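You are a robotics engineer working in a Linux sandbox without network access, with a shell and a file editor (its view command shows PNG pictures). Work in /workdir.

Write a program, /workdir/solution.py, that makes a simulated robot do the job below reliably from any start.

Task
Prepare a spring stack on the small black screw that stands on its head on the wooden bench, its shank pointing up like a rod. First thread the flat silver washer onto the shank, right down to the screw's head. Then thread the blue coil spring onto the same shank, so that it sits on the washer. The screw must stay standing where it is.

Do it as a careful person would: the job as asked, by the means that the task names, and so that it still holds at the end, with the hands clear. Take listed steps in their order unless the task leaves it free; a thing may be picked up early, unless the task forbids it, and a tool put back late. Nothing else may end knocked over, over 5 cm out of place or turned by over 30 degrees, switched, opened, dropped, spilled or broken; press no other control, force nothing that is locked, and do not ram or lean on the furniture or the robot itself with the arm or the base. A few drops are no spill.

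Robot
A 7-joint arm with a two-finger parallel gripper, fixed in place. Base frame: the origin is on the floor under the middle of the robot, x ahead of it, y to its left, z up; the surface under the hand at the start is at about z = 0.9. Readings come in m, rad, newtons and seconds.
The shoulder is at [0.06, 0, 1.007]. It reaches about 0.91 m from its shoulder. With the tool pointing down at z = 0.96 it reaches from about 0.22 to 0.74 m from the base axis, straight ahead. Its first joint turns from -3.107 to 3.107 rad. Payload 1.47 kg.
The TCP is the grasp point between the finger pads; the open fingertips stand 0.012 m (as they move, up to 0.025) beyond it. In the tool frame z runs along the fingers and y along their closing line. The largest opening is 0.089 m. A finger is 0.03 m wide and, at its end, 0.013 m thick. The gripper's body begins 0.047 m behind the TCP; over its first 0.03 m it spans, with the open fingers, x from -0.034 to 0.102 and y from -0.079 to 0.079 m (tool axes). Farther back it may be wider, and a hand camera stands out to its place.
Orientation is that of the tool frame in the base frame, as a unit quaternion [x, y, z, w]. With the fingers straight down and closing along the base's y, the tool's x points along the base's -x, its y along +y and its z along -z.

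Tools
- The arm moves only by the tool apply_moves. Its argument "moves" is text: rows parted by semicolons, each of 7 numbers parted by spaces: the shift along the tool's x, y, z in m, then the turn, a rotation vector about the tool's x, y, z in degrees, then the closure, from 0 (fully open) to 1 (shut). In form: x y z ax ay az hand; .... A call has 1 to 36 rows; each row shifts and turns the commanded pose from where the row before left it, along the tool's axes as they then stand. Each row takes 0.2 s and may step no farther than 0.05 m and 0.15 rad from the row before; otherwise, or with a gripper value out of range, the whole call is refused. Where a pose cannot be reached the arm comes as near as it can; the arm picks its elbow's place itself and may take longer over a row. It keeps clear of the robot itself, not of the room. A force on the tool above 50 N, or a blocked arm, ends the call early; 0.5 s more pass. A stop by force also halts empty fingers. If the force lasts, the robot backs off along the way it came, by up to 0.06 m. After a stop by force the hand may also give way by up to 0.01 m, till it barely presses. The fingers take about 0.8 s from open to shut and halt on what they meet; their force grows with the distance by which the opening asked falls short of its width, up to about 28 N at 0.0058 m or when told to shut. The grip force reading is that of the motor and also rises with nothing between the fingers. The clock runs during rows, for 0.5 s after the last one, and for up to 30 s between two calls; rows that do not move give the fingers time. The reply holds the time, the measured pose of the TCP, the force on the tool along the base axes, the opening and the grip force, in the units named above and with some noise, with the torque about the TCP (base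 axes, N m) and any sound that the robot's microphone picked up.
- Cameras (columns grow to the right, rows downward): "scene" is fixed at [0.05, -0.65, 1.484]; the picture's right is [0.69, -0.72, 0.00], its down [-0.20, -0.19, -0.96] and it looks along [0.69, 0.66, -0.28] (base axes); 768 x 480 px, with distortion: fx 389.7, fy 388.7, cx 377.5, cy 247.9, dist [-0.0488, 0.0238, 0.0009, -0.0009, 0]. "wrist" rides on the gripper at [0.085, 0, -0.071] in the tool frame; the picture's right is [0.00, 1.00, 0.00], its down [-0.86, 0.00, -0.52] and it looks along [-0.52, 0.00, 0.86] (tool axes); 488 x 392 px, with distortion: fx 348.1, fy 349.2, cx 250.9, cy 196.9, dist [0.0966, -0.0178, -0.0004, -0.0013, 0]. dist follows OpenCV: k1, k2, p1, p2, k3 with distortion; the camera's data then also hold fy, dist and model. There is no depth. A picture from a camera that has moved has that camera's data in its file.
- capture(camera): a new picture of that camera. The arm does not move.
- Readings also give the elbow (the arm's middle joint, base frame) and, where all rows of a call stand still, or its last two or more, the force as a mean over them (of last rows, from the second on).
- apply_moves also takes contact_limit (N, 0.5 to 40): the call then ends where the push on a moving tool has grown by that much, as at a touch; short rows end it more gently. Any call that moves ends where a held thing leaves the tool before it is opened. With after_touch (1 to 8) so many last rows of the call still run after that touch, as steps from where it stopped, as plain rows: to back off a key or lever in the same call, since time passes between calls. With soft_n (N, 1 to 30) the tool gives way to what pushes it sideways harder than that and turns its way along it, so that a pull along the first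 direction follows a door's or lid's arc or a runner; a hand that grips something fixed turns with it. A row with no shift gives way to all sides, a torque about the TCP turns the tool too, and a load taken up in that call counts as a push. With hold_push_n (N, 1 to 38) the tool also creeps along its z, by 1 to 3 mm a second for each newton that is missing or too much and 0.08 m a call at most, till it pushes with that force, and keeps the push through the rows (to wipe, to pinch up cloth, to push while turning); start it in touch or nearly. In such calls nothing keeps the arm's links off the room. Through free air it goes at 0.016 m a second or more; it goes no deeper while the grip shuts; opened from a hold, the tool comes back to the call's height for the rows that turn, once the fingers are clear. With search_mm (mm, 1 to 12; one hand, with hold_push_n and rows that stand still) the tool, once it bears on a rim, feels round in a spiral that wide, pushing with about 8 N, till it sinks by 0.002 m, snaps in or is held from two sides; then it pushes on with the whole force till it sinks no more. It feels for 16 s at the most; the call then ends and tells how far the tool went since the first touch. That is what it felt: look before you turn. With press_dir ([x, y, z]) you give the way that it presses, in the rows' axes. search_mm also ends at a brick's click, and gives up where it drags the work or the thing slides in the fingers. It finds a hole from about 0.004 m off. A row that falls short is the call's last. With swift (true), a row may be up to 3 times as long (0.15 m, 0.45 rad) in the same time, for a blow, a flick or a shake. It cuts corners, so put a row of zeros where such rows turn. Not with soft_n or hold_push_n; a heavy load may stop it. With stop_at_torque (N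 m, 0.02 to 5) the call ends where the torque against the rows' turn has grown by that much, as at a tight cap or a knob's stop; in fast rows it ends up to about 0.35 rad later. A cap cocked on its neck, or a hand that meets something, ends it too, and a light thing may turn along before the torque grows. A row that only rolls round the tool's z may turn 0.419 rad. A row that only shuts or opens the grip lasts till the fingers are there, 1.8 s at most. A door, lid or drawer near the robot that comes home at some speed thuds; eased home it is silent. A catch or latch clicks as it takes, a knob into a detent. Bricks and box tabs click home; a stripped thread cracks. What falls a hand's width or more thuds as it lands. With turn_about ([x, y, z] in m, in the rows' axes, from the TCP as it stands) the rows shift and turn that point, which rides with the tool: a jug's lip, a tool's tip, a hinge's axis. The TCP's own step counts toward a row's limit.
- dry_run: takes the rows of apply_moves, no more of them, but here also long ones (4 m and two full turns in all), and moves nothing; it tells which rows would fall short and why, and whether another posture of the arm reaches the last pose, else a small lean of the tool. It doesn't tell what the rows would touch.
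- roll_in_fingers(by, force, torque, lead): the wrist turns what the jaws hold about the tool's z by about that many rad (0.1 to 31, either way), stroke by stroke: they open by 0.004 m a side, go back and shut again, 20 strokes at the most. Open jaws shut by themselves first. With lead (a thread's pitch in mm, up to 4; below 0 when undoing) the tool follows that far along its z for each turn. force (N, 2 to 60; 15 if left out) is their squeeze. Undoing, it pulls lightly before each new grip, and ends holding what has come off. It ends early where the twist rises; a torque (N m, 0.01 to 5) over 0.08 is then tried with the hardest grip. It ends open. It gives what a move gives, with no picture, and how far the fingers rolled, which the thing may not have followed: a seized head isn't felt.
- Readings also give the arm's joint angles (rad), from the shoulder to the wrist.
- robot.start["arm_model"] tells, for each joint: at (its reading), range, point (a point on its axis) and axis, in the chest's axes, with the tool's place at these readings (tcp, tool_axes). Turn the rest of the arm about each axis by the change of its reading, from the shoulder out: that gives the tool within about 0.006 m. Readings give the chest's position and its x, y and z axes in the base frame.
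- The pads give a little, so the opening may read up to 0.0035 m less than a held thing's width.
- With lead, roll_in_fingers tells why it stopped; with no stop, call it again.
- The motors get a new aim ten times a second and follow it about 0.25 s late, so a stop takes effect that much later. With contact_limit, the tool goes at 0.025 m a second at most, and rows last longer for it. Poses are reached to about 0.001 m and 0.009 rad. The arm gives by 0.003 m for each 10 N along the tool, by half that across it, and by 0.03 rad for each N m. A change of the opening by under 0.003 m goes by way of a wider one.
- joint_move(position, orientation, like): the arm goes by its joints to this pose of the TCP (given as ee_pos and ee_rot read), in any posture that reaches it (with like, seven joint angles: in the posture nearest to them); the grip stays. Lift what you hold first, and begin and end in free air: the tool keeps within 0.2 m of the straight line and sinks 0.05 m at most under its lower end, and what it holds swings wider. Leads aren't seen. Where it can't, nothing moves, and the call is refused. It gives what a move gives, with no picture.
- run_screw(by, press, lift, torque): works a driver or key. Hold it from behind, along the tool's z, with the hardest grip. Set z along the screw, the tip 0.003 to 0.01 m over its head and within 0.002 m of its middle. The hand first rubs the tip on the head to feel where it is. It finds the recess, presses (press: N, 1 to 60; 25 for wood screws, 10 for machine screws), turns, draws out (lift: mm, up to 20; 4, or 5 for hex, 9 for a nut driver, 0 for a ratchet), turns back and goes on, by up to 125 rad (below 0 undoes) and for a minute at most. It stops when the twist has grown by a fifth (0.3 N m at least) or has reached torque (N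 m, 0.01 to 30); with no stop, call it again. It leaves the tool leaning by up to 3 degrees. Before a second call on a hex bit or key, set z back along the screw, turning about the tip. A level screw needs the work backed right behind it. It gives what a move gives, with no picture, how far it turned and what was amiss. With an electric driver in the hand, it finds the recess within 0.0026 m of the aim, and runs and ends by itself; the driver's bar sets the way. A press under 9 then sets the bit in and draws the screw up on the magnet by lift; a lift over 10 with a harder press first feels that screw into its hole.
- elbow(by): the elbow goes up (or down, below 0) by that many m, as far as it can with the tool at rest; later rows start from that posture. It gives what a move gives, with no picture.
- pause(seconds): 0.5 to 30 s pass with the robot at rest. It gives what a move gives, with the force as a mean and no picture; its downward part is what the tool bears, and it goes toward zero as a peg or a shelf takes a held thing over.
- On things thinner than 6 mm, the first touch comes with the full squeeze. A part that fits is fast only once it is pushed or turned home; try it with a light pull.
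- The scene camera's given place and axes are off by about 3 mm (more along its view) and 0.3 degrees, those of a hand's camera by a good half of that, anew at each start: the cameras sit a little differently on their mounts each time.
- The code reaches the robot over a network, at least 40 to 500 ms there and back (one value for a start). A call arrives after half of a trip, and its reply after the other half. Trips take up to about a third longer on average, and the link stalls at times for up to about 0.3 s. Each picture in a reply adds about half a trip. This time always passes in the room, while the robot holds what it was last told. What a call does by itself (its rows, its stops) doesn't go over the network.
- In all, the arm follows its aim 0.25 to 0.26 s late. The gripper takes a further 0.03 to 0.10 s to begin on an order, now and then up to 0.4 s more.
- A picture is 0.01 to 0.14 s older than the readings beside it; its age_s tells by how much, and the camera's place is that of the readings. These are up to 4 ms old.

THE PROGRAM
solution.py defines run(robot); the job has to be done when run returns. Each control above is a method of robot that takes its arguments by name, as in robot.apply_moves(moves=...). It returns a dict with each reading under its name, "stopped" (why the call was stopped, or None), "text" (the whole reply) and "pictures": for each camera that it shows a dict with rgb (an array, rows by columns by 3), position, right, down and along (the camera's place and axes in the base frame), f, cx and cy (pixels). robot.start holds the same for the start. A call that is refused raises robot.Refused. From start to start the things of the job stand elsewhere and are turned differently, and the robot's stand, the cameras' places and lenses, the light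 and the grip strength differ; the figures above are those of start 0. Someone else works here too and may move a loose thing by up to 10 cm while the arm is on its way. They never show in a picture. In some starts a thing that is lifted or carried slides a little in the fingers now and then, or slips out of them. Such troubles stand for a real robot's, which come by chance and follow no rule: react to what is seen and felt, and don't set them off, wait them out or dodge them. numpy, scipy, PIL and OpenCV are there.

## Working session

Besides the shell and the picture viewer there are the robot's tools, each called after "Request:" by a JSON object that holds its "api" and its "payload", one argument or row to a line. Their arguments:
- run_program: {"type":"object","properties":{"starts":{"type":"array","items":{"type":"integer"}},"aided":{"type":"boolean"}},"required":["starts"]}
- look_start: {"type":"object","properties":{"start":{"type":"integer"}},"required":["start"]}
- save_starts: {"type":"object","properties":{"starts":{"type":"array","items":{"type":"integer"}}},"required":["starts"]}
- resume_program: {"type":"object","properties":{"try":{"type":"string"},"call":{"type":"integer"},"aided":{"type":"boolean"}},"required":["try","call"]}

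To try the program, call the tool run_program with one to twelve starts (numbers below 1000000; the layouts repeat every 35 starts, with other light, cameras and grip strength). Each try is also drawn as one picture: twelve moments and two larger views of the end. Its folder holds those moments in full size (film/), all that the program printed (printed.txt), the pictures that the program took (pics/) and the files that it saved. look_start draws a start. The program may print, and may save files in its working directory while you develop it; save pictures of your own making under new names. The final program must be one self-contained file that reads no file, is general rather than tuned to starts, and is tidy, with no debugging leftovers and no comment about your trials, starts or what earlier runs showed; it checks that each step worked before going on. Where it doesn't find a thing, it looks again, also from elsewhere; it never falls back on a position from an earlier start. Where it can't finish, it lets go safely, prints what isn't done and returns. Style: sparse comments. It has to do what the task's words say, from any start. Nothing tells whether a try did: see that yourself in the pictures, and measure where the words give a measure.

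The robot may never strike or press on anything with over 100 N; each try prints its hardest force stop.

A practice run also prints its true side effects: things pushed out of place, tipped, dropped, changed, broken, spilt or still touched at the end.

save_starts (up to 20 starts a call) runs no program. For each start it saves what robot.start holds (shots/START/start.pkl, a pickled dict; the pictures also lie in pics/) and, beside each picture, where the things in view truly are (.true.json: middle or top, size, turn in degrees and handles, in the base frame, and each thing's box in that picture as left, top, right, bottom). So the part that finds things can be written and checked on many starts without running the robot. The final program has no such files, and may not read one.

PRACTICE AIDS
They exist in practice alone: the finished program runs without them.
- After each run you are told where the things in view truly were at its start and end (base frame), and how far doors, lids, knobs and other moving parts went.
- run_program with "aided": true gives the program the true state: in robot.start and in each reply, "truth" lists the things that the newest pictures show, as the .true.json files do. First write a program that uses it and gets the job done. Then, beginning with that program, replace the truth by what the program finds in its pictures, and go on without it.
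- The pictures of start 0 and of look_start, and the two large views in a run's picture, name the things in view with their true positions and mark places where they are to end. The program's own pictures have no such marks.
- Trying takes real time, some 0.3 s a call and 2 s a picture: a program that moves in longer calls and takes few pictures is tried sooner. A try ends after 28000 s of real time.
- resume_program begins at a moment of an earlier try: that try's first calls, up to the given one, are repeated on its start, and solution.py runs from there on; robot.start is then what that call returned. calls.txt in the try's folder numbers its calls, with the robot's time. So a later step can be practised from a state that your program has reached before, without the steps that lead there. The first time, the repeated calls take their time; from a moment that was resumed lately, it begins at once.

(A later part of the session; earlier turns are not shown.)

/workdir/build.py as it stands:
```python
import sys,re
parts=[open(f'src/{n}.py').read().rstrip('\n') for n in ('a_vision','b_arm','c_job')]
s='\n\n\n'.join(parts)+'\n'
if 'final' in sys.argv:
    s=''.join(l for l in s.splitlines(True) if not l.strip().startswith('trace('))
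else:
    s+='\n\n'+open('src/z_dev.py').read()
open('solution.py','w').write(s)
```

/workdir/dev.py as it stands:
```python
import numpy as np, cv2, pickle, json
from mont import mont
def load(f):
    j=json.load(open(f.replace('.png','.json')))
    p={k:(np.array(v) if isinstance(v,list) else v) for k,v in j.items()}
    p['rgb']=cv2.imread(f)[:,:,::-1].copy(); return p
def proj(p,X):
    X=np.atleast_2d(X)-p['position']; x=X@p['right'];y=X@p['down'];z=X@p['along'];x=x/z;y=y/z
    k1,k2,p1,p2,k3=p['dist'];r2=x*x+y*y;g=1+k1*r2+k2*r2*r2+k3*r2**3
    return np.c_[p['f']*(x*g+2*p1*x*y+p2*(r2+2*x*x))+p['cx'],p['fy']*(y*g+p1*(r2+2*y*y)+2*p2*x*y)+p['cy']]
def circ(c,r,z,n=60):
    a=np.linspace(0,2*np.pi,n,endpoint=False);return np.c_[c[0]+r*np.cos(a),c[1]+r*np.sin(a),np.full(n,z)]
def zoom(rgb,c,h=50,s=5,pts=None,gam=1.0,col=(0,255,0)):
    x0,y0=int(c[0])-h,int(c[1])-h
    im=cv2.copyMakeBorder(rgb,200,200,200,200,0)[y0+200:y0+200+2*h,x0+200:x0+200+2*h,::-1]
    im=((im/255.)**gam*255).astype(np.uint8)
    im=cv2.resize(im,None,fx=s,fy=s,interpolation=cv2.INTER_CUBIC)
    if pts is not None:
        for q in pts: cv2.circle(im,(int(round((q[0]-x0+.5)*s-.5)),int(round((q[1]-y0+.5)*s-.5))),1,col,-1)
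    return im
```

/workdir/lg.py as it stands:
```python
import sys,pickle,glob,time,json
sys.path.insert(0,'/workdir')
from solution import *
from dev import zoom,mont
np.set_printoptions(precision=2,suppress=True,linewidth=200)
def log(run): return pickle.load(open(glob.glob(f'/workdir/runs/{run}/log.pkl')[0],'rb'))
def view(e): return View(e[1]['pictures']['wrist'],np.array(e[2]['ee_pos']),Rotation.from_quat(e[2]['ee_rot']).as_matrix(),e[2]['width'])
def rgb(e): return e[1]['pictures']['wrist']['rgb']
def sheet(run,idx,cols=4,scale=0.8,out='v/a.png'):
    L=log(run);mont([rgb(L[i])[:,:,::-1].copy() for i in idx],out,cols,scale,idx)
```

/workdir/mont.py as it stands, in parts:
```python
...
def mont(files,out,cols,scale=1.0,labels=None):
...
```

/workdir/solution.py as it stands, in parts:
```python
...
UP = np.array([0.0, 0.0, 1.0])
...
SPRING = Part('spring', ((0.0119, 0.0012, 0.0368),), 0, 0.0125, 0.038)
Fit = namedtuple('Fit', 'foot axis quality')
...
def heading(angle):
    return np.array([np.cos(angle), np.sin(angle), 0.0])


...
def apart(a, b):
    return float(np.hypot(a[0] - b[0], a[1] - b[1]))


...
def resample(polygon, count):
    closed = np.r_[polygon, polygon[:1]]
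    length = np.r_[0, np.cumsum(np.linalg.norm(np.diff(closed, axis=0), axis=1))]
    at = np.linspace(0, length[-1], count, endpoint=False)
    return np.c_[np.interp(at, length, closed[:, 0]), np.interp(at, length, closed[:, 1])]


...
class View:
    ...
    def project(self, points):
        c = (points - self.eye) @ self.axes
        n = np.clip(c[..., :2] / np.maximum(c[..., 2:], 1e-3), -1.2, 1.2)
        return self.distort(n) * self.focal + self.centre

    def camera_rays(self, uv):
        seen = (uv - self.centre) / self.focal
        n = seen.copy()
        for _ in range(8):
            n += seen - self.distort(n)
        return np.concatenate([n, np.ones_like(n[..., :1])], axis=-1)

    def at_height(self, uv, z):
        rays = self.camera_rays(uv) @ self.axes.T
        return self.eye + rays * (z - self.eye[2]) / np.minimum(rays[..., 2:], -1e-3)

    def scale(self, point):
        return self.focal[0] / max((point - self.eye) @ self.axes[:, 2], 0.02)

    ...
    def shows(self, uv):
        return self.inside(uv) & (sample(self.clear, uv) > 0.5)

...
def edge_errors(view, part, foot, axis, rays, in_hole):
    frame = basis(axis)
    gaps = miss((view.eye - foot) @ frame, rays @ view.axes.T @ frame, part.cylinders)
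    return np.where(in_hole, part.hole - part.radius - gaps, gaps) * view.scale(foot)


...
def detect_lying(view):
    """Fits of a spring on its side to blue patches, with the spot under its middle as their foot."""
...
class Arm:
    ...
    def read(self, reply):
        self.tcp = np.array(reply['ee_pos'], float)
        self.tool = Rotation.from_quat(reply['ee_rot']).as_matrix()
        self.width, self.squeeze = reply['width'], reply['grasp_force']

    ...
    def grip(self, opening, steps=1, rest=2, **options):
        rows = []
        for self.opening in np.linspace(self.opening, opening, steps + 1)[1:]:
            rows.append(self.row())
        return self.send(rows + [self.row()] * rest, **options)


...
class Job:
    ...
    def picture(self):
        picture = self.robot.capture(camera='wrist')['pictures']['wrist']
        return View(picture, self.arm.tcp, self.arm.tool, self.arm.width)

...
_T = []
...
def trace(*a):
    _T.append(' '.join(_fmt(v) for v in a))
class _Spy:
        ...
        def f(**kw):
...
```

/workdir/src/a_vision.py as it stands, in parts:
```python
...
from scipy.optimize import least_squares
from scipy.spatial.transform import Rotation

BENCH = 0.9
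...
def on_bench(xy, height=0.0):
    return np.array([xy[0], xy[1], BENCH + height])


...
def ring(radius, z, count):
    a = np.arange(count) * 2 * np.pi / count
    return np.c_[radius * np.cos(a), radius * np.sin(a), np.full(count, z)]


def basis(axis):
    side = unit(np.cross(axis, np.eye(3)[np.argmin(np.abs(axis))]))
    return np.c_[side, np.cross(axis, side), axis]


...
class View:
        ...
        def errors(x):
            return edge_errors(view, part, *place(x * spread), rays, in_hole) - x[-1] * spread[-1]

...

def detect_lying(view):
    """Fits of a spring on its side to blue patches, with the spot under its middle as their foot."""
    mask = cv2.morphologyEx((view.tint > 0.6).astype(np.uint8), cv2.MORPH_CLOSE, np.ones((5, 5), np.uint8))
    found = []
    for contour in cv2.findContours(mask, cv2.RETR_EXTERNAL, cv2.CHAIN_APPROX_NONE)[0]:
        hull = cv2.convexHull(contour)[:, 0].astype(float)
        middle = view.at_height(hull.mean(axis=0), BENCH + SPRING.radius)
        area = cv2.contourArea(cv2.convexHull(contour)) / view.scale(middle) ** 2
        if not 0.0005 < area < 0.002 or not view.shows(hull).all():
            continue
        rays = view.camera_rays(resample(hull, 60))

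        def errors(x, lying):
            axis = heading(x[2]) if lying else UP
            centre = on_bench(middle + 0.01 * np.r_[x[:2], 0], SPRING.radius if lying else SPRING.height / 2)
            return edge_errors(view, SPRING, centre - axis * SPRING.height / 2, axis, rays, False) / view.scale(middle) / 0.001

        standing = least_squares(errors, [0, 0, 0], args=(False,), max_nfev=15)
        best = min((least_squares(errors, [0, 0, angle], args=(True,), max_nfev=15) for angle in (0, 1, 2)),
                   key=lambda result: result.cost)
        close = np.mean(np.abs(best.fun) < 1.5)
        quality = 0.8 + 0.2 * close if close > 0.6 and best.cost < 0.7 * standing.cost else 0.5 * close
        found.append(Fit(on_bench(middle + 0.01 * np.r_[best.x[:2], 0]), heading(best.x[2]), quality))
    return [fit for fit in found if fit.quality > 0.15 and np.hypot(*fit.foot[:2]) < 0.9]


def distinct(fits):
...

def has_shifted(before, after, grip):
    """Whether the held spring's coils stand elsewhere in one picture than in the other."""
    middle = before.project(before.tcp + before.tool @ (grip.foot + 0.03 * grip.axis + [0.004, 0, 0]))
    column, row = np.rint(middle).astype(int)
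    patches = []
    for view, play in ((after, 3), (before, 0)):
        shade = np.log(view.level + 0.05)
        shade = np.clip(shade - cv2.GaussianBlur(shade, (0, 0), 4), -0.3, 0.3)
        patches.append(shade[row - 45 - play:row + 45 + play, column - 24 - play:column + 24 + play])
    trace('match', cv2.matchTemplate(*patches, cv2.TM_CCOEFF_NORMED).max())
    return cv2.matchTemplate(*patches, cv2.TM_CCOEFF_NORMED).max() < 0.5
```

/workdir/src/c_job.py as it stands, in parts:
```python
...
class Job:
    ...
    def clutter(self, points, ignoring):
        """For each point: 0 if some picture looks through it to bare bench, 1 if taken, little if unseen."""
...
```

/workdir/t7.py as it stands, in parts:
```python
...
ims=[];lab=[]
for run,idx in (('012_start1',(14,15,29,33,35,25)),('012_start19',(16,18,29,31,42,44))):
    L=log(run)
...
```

View /workdir/v/a.png

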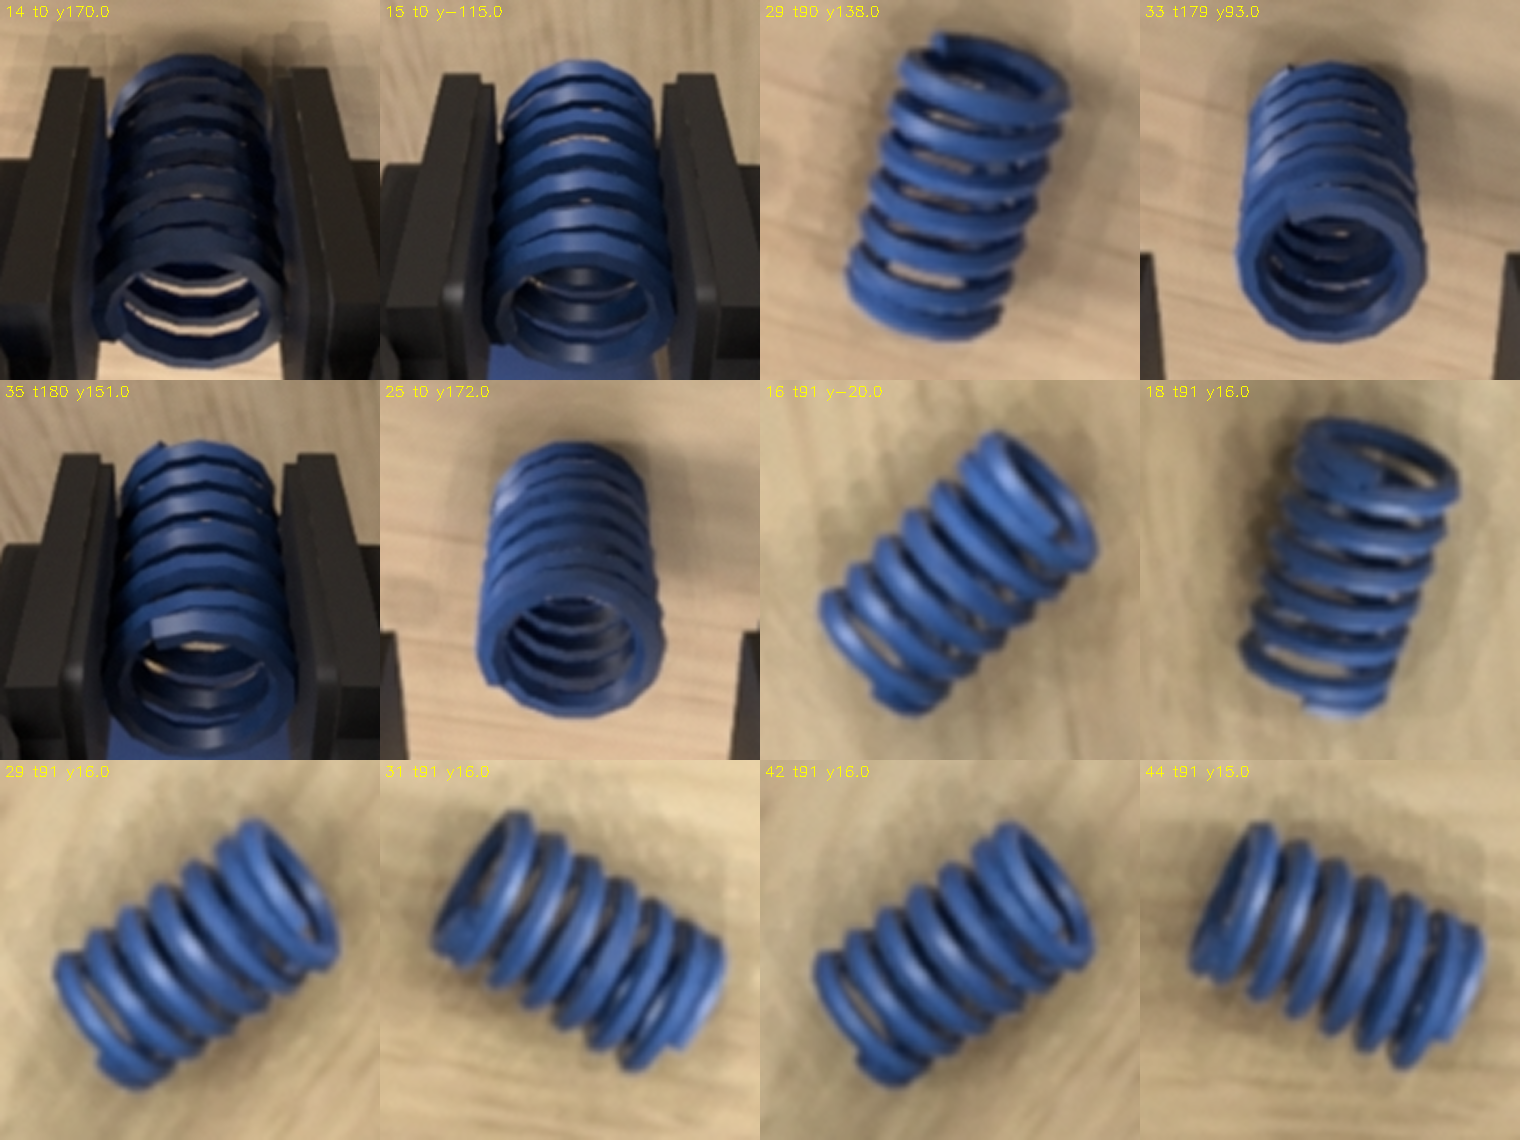

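```bash
cd /workdir && cat > t6.py <<'EOF'
from lg import *
import solution as S
def pairs(pat):
    for d in sorted(sum([glob.glob('runs/'+p) for p in pat],[])):
        ref=None
        for i,e in enumerate(log(d[5:])):
            t=[t for t in e[1].get('truth',[]) if t['name']=='die spring']
            if not t or not .0215<e[2]['width']<.027: ref=None;continue
            v=view(e);o=(np.array(t[0]['centre'])-v.tcp)@v.tool
            if np.linalg.norm(o)>.05: ref=None;continue
            if ref is None: ref=(v,o,t[0]['tilt']);continue
            yield d[5:]+':%d'%i,ref[0],v,np.abs(o-ref[1]).max()*1e3,abs(t[0]['tilt']-ref[2])
def feats(v):
    s=np.log(v.level+.05)
    hp=np.clip(s-cv2.GaussianBlur(s,(0,0),4),-.3,.3)
    gx,gy=cv2.Sobel(s,cv2.CV_32F,1,0)/8,cv2.Sobel(s,cv2.CV_32F,0,1)/8
    m=np.hypot(gx,gy)
    out={'hp':hp}
    for k in (.03,):
        w=1/(m*m+k*k);o=np.dstack([(gx*gx-gy*gy)*w,2*gx*gy*w]).astype(np.float32)
        out['ori%g'%k]=o
        out['oriS%g'%k]=cv2.GaussianBlur(o,(0,0),2.5)
    e=m/(m+.05);out['mag']=(e-cv2.GaussianBlur(e,(0,0),5)).astype(np.float32)
    out['blue']=cv2.GaussianBlur(np.clip(v.tint/.8,0,1).astype(np.float32),(0,0),1.5)
    return out
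spots={'tall':(.03,.004,(45,24)),'all':(.024,0,(75,28)),'ring':(.038,0,(38,28))}
R={};g=Fit(np.array([0,0,.034]),-UP,1);names=[];Y=[]
for n,a,b,d,dt in pairs(['011_*','012_*']):
    if 1.6<d<4: print('mid',n,d,dt);continue
    names.append(n);Y.append(d>=4);fa,fb=feats(a),feats(b)
    for sn,(h,x,(p,q)) in spots.items():
        c,r=np.rint(a.project(a.tcp+a.tool@(g.foot+h*g.axis+[x,0,0]))).astype(int)
        for k in fa:
            P=[im[r-p-j:r+p+j,c-q-j:c+q+j].astype(np.float32) for im,j in ((fb[k],3),(fa[k],0))]
            R.setdefault((sn,k),[]).append(cv2.matchTemplate(*P,cv2.TM_CCOEFF_NORMED).max())
Y=np.array(Y);print(Y.sum(),(~Y).sum())
for k,v in R.items():
    v=np.array(v);i=np.argsort(np.where(Y,9,v))[:3];print(k,np.sort(v[Y])[-3:],np.sort(v[~Y])[:5],[names[j][9:] for j in i])
EOF
python t6.py; cat > t8.py <<'EOF'
from lg import *
import solution as S
L=log('012_start19')
for i in (17,18,19,20,21,29,31,44,46):
    v=view(L[i]);c=np.array([.5595,.159,.9125])
    mask = cv2.morphologyEx((v.tint > 0.6).astype(np.uint8), cv2.MORPH_CLOSE, np.ones((5, 5), np.uint8))
    for ct in cv2.findContours(mask, cv2.RETR_EXTERNAL, cv2.CHAIN_APPROX_NONE)[0]:
        h=cv2.convexHull(ct)[:,0].astype(float);m=v.at_height(h.mean(0),.9125)
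        if apart(m,c)<.02:
            rays=v.camera_rays(resample(h,60));ax=heading(np.arctan2(.913,-.41));cc=np.array([.5596,.1592,.9125])
            e=edge_errors(v,SPRING,cc-ax*.019,ax,rays,False)/v.scale(m)*1e3
            print(i,'area %.0f'%(cv2.contourArea(cv2.convexHull(ct))/v.scale(m)**2*1e6),v.shows(h).all(),'err mean %.2f sd %.2f'%(e.mean(),e.std()),[(round(f.quality,2)) for f in detect_lying(v) if apart(f.foot,c)<.02])
EOF
python t8.py
```

```text
mid 012_start2:26 1.6591905463677223 1
mid 012_start2:27 2.0061144662696053 2
19 87
('tall', 'hp') [0.38 0.38 0.39] [0.38 0.43 0.5  0.6  0.64] ['13:10', '1:15', '1:21']
('tall', 'ori0.03') [0.19 0.19 0.22] [0.31 0.33 0.45 0.45 0.47] ['1:15', '1:21', '1:35']
('tall', 'oriS0.03') [0.43 0.43 0.43] [0.34 0.49 0.49 0.55 0.66] ['1:15', '1:21', '1:35']
('tall', 'mag') [0.24 0.24 0.24] [0.44 0.46 0.52 0.54 0.57] ['1:21', '19:21', '1:15']
('tall', 'blue') [0.66 0.66 0.67] [0.17 0.3  0.49 0.59 0.73] ['1:15', '1:21', '1:35']
('all', 'hp') [0.43 0.44 0.44] [0.38 0.39 0.42 0.53 0.59] ['1:15', '13:10', '1:21']
('all', 'ori0.03') [0.27 0.27 0.3 ] [0.33 0.33 0.43 0.44 0.45] ['1:15', '1:21', '13:10']
('all', 'oriS0.03') [0.55 0.56 0.57] [0.43 0.54 0.55 0.56 0.65] ['1:15', '1:35', '1:21']
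('all', 'mag') [0.21 0.21 0.21] [0.38 0.48 0.48 0.56 0.57] ['1:21', '1:15', '19:21']
('all', 'blue') [0.47 0.47 0.47] [0.57 0.58 0.58 0.66 0.66] ['1:15', '1:21', '1:35']
('ring', 'hp') [0.25 0.28 0.28] [0.3  0.34 0.37 0.4  0.53] ['1:15', '4:20', '4:30']
('ring', 'ori0.03') [0.21 0.21 0.22] [0.32 0.38 0.48 0.51 0.52] ['1:15', '1:21', '1:35']
('ring', 'oriS0.03') [0.4  0.41 0.41] [0.37 0.55 0.56 0.63 0.73] ['1:15', '1:35', '1:21']
('ring', 'mag') [0.17 0.17 0.17] [0.41 0.42 0.48 0.56 0.58] ['1:21', '19:21', '1:15']
('ring', 'blue') [0.53 0.53 0.53] [-0.    0.    0.12  0.56  0.56] ['1:15', '1:21', '1:35']
17 area 872 True err mean -1.56 sd 2.45 [np.float64(0.93)]
18 area 812 True err mean -1.31 sd 3.37 [np.float64(0.29)]
19 area 884 True err mean -1.93 sd 1.36 [np.float64(0.3)]
20 area 730 True err mean -0.29 sd 6.25 [np.float64(0.16)]
21 area 820 True err mean 0.15 sd 8.01 [np.float64(0.19)]
29 area 848 True err mean -1.17 sd 0.82 [np.float64(0.95)]
31 area 806 True err mean -1.67 sd 2.02 [np.float64(0.24)]
44 area 817 True err mean -1.60 sd 1.08 [np.float64(0.28)]
46 area 807 True err mean -1.81 sd 1.46 [np.float64(0.27)]
```

```bash
cd /workdir && python - <<'EOF'
s=open('src/a_vision.py').read()
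i=s.index('def has_shifted')
s=s[:i]+'''def has_shifted(before, after, grip):
    """Whether the edges of the held spring's upper end stand elsewhere in one picture than in the other."""
    middle = before.project(before.tcp + before.tool @ (grip.foot + SPRING.height * grip.axis))
    column, row = np.rint(middle).astype(int)
    patches = []
    for view, play in ((after, 3), (before, 0)):
        slope = ndimage.gaussian_gradient_magnitude(np.log(view.level + 0.05), 0.7)
        edges = slope / (slope + 0.05)
        edges -= cv2.GaussianBlur(edges, (0, 0), 5)
        patches.append(edges[row - 38 - play:row + 38 + play, column - 28 - play:column + 28 + play])
    trace('match', cv2.matchTemplate(*patches, cv2.TM_CCOEFF_NORMED).max())
    return cv2.matchTemplate(*patches, cv2.TM_CCOEFF_NORMED).max() < 0.3
'''
a=s.index("        def errors(x, lying):");b=s.index("    return [fit for fit in found if fit.quality > 0.15")
s=s[:a]+'''        def errors(x, lying):
            """In millimetres; the unknowns are the middle's shift, the bearing and the outline's swelling."""
            axis = heading(x[2]) if lying else UP
            centre = on_bench(middle[:2] + 0.01 * x[:2], SPRING.radius if lying else SPRING.height / 2)
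            return 1000 * gaps_across(view, centre - axis * SPRING.height / 2, axis, rays) - x[3]

        standing, *lying = (least_squares(lambda x: np.r_[errors(x, k >= 0), 2 * (x[3] + 0.5)], [0, 0, k, 0], max_nfev=15)
                            for k in (-1, 0, 1, 2))
        best = min(lying, key=lambda result: result.cost)
        close = np.mean(np.abs(best.fun) < 1.5)
        trace('lie', best.cost, standing.cost, close, best.x[3])
        quality = 0.8 + 0.2 * close if close > 0.6 and best.cost < 0.6 * standing.cost else 0.5 * close
        found.append(Fit(on_bench(middle[:2] + 0.01 * best.x[:2]), heading(best.x[2]), quality))
'''+s[b:]
s=s.replace('''def detect_lying(view):''','''def gaps_across(view, foot, axis, rays):
    """By how much rays pass outside the spring's outline, measured in the picture."""
    rims = view.project(foot + np.r_[ring(SPRING.radius, 0, 24), ring(SPRING.radius, SPRING.height, 24)] @ basis(axis).T)
    sides = ConvexHull(rims).equations
    return (rays @ sides[:, :2].T + sides[:, 2]).max(axis=1) / view.scale(foot + axis * SPRING.height / 2)


def detect_lying(view):''')
s=s.replace("rays = view.camera_rays(resample(hull, 60))","rays = resample(hull, 60)")
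s=s.replace("from scipy.spatial.transform","from scipy.spatial import ConvexHull\nfrom scipy.spatial.transform")
open('src/a_vision.py','w').write(s)
EOF
python build.py; cat > t5.py <<'EOF'
from lg import *
import solution as S
from multiprocessing import Pool
def one(d):
    T=None;o=[]
    for i,e in enumerate(log(d[5:])):
        for t in e[1]['truth']:
            if t['name']=='die spring':T=t
        if T is None or (0.02<e[2]['width']<0.03): continue
        v=view(e);c=np.array(T['centre']);ly=70<T['tilt']<110
        if c[2]>.925: continue
        vis=v.shows(v.project(c+ring(.022,0,8))).all()
        S._T.clear();F=detect_lying(v);near=[f for f in F if apart(f.foot,c)<.02]
        tr=[list(map(float,t.split()[1:])) for t in S._T]
        if vis:
            f=near[0] if near else None
            ang=((np.degrees(np.arctan2(f.axis[1],f.axis[0]))-T['yaw'])%180-90) if f else 0
            o.append((d[5:],i,ly,f.quality if f else 0,apart(f.foot,c)*1e3 if f else 0,ang,v.tcp[2],tr[0] if len(tr)==1 else None))
        for f in F:
            if apart(f.foot,c)>.02 and f.quality>.6: print('FALSE',d,i,f)
    return o
if __name__=='__main__':
    R=sum(Pool(8).map(one,sorted(glob.glob('runs/01[1-9]_*')+['runs/008_start4']+glob.glob('runs/006_*'))),[])
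    ly=[r for r in R if r[2]];up=[r for r in R if not r[2]]
    print(len(ly),len(up),'missed lying',sum(r[3]<.7 for r in ly),'false',sum(r[3]>.7 for r in up))
    for r in ly:
        if r[3]<.7 or r[4]>4 or (abs(r[5])>8): print(r[0],r[1],np.array(r[3:7]),r[7])
    print('false');[print(r) for r in up if r[3]>.7]
    print('ratio up',np.sort([r[7][0]/r[7][1] for r in up if r[7]])[:8],'ratio lying',np.sort([r[7][0]/r[7][1] for r in ly if r[7]])[-8:])
EOF
python t5.py; cat > t6b.py <<'EOF'
exec(open('t6.py').read().split('def feats')[0])
A=[];B=[]
for n,a,b,d,dt in pairs(sys.argv[1:]):
    S._T.clear();has_shifted(a,b,Fit(np.array([0,0,.034]),-UP,1));(A if d>4 else B).append((float(S._T[0].split()[1]),n,round(d,1)))
print(sorted(A)[-3:],sorted(B)[:4])
EOF
python t6b.py '011_*' '012_*'
```

```text
70 276 missed lying 5 false 3
011_start11 7 [1.   5.23 2.04 1.12] [10.3537, 238.0192, 0.9836, -2.1821]
011_start11 13 [1.   4.67 0.54 1.22] [13.6655, 62.324, 0.9836, -2.4805]
011_start11 14 [ 1.    4.48 -0.08  1.04] [5.6861, 466.1095, 0.9836, -1.6899]
011_start11 15 [0.99 6.62 4.13 1.22] [27.766, 744.13, 0.9344, -3.4281]
011_start11 16 [0.97 5.22 9.91 1.22] [61.0785, 677.4163, 0.8361, -4.228]
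011_start11 18 [ 1.    4.55 -0.81  1.22] [8.7378, 429.844, 0.9836, -2.3258]
011_start12 11 [ 0.48  0.93 -0.08  1.12] [15.236, 16.8065, 0.9508, -2.0356]
011_start12 17 [ 0.48  0.47 -0.34  1.12] [14.4041, 12.6211, 0.9672, -1.9682]
011_start15 19 [ 1.    3.38 10.4   1.  ] [3.666, 1077.0069, 1.0, -1.1569]
012_start19 15 [0.99 1.26 9.37 1.06] [13.1578, 408.7941, 0.9672, -1.9945]
012_start19 16 [1.   0.58 9.42 1.04] [6.9766, 486.7085, 0.9836, -1.6855]
012_start19 17 [ 1.    1.82 11.82  1.07] [13.1255, 177.2514, 0.9836, -2.095]
012_start19 18 [ 0.99  2.66 11.46  1.04] [11.1608, 140.0649, 0.9672, -2.0847]
012_start19 19 [1.   1.14 9.5  1.12] [5.349, 352.7692, 0.9836, -1.8647]
012_start19 20 [ 1.    2.49 11.59  1.12] [9.8983, 664.8189, 0.9836, -2.194]
012_start19 21 [1.   1.47 9.71 1.22] [12.7087, 808.403, 0.9836, -2.3062]
012_start19 22 [1.   1.8  9.53 1.22] [14.4981, 485.5884, 0.9836, -2.3425]
012_start19 23 [ 1.    1.34 10.3   1.22] [11.4295, 866.3272, 0.9836, -2.563]
012_start19 24 [ 0.99  3.99 10.04  1.22] [30.2247, 623.1008, 0.9672, -2.4906]
012_start19 27 [ 0.99  1.82 10.42  1.22] [12.564, 474.9694, 0.9672, -2.3568]
012_start19 28 [0.48 0.39 9.27 1.22] [24.756, 24.4667, 0.9508, -2.5982]
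012_start19 29 [ 1.    0.53 10.23  1.04] [6.5152, 551.818, 0.9836, -1.6207]
012_start19 30 [1.   3.77 9.66 0.96] [4.9575, 325.6801, 0.9836, -1.7018]
012_start19 31 [ 1.    1.51 10.98  1.04] [8.6874, 631.1867, 0.9836, -1.9197]
012_start19 32 [ 1.    1.07 10.28  1.12] [6.7256, 458.5118, 0.9836, -1.9385]
012_start19 33 [ 1.    2.17 10.38  1.12] [7.9608, 620.5237, 0.9836, -2.0178]
012_start19 34 [1.   2.06 9.96 1.22] [9.3266, 791.7039, 0.9836, -2.2378]
012_start19 35 [ 0.99  2.85 10.15  1.22] [16.6347, 468.1172, 0.9672, -2.3402]
012_start19 36 [ 1.    0.5  10.71  1.22] [10.9034, 880.7452, 0.9836, -2.4806]
012_start19 40 [1.   1.66 9.98 1.22] [12.3629, 452.3886, 0.9836, -2.352]
012_start19 41 [0.48 0.72 8.7  1.22] [25.641, 26.6727, 0.9508, -2.6975]
012_start19 42 [0.99 0.66 9.32 1.04] [6.943, 562.0387, 0.9672, -1.6848]
012_start19 43 [1.   3.34 9.08 1.03] [4.742, 312.2297, 0.9836, -1.7088]
012_start19 44 [1.   1.07 9.55 1.04] [7.2776, 671.0809, 0.9836, -1.8412]
012_start19 45 [1.   0.6  9.87 1.12] [7.0108, 454.7791, 0.9836, -1.9161]
012_start19 46 [ 1.    1.45 10.7   1.04] [7.2367, 637.2047, 0.9836, -1.8644]
012_start19 47 [ 1.    2.08 10.06  1.12] [8.0506, 609.3029, 0.9836, -2.0165]
012_start19 48 [1.   1.37 9.92 1.22] [10.4558, 797.6005, 0.9836, -2.2287]
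012_start19 49 [1.   1.65 9.67 1.22] [14.219, 518.403, 0.9836, -2.3183]
012_start19 50 [1.   1.98 9.44 1.22] [12.2461, 877.5259, 0.9836, -2.5513]
012_start19 54 [1.   2.3  9.58 1.22] [9.6965, 441.8446, 0.9836, -2.2866]
012_start19 55 [0.47 0.25 8.14 1.22] [28.7706, 24.5474, 0.9344, -2.5555]
012_start19 56 [ 0.99  1.76 10.78  1.22] [25.7213, 823.6738, 0.9344, -2.8337]
false
('006_start9', 1, False, np.float64(0.9967213114754099), 9.225838216809787, np.float64(60.853782837676704), np.float64(1.2193), [18.95, 47.5775, 0.9836, -2.4184])
('012_start3', 2, False, np.float64(0.9967213114754099), 8.386379255481385, np.float64(44.14585258390292), np.float64(1.22), [15.8555, 32.1989, 0.9836, -2.0822])
('012_start9', 2, False, np.float64(0.9967213114754099), 8.994989980933758, np.float64(71.09587609918856), np.float64(1.22), [18.4701, 49.2889, 0.9836, -2.2677])
ratio up [0.37 0.4  0.49 0.75 0.87 0.9  0.99 1.04] ratio lying [0.36 0.46 0.52 0.91 0.96 1.01 1.14 1.17]
[(0.17, '011_start4:12', np.float64(12.6)), (0.1742, '011_start4:10', np.float64(12.8)), (0.1779, '011_start2:9', np.float64(13.0))] [(0.409, '012_start1:21', np.float64(0.6)), (0.4161, '011_start19:21', np.float64(0.8)), (0.4537, '012_start1:15', np.float64(0.8)), (0.5493, '012_start1:35', np.float64(0.1))]
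```

```bash
cd /workdir && sed -i 's/best.cost < 0.6 \* standing.cost/best.cost < 0.3 * standing.cost/; /trace(.lie./d' src/a_vision.py && python build.py && cat > cm.py <<'EOF'
from lg import *
def cmap(run,n,heights=(.02,.045,.075)):
    L=log(run);j=Job.__new__(Job);j.hints={'screw':[],'washer':[],'spring':[]}
    j.views=[view(e) for e in L[:n] if not .0215<e[2]['width']<.027]
    T={}
    for e in L[:n]:
        for t in e[1]['truth']:T[t['name']]=t
    c=np.array(T['cap screw']['centre']);out=[]
    for h in heights:
        g=np.mgrid[.2:-.2:200j,.2:-.2:200j];P=np.dstack([g[0]+c[0],g[1]+c[1],np.full((200,200),BENCH+h)])
        k=j.clutter(P,[0,0]);im=np.where(k[...,None]>.5,(0,0,200),np.where(k[...,None]>0,(120,120,120),(255,255,255))).astype(np.uint8)
        im=cv2.resize(im,(400,400),interpolation=cv2.INTER_NEAREST)
        for t in T.values():
            p=(int((.2-(t['centre'][1]-c[1]))*1000),int((.2-(t['centre'][0]-c[0]))*1000))
            if 'bin' in t['name']:
                cv2.polylines(im,[cv2.boxPoints((p,(t['size'][1]*1e3,t['size'][0]*1e3),-t['yaw'])).astype(int)],True,(255,0,0))
            else: cv2.circle(im,p,int(t['size'][0]*500),(0,160,0))
        out.append(im)
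    return out
if __name__=='__main__':
    ims=[]
    for a in sys.argv[1:]:
        r,n=a.split(':');ims+=cmap(r,int(n))
    mont(ims,'v/a.png',3,1,list(range(len(ims))))
EOF
python cm.py 012_start9:17 012_start19:14 012_start1:8
```

```text
Traceback (most recent call last):
  File "/workdir/cm.py", line 23, in <module>
    r,n=a.split(':');ims+=cmap(r,int(n))
                          ~~~~^^^^^^^^^^
  File "/workdir/cm.py", line 17, in cmap
    else: cv2.circle(im,p,int(t['size'][0]*500),(0,160,0))
                              ~^^^^^^^^
KeyError: 'size'
```

View /workdir/v/a.png

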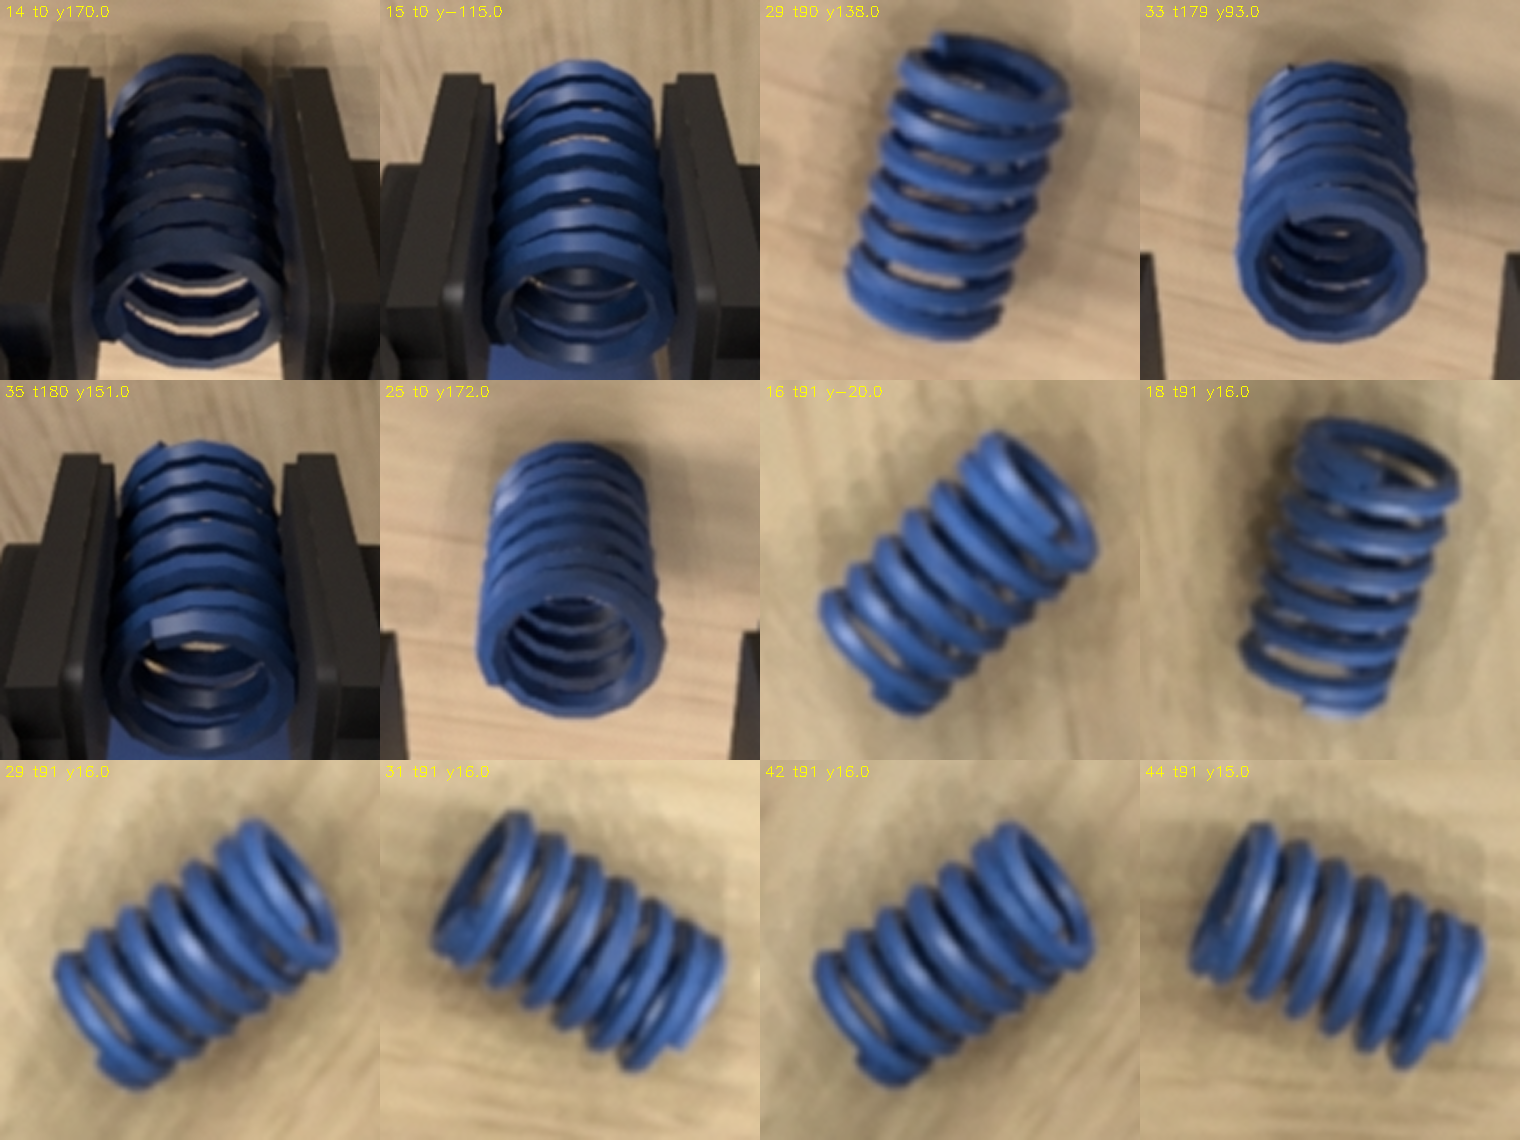

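```bash
cd /workdir && sed -i "s/        for t in T.values():/        for t in [t for t in T.values() if 'size' in t]:/" cm.py && python cm.py 012_start9:17 012_start19:14 012_start1:8 && python - <<'EOF'
from lg import *
T={}
for e in log('012_start9'):
    for t in e[1]['truth']:T[t['name']]=t
for t in T.values(): print(t['name'],t.get('centre'),t.get('size'),t.get('foot_top_z'))
EOF
```

```text
washer [0.69, 0.006, 0.911] [0.024, 0.024, 0.003] [0.91, 0.913]
cap screw [0.689, 0.005, 0.915] [0.016, 0.016, 0.03] [0.9, 0.929]
die spring [0.791, 0.066, 0.919] [0.025, 0.025, 0.038] [0.9, 0.938]
red shop rag [0.389, 0.347, 0.903] None None
o-ring [0.836, 0.112, 0.902] [0.038, 0.038, 0.006] [0.899, 0.905]
blue parts bin [0.815, -0.107, 0.93] [0.13, 0.19, 0.06] [0.9, 0.96]
cracked rusty washer [0.806, -0.134, 0.905] [0.024, 0.024, 0.003] [0.904, 0.907]
green parts bin [0.942, -0.235, 0.93] [0.13, 0.19, 0.06] [0.9, 0.96]
paint brush [1.041, -0.093, 0.908] [0.22, 0.051, 0.017] [0.9, 0.917]
felt oil dauber [0.933, 0.311, 0.943] [0.044, 0.044, 0.086] [0.9, 0.986]
felt oil pad [1.011, 0.234, 0.91] [0.082, 0.082, 0.02] [0.9, 0.92]
inspection stamp [0.856, 0.389, 0.934] [0.052, 0.026, 0.068] [0.9, 0.968]
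blue ink pad [0.771, 0.474, 0.906] [0.1, 0.07, 0.013] [0.9, 0.913]
route card [0.615, 0.601, 0.901] [0.127, 0.076, 0.002] [0.9, 0.902]
steel cup [1.153, 0.12, 0.943] [0.076, 0.074, 0.085] [0.9, 0.985]
```

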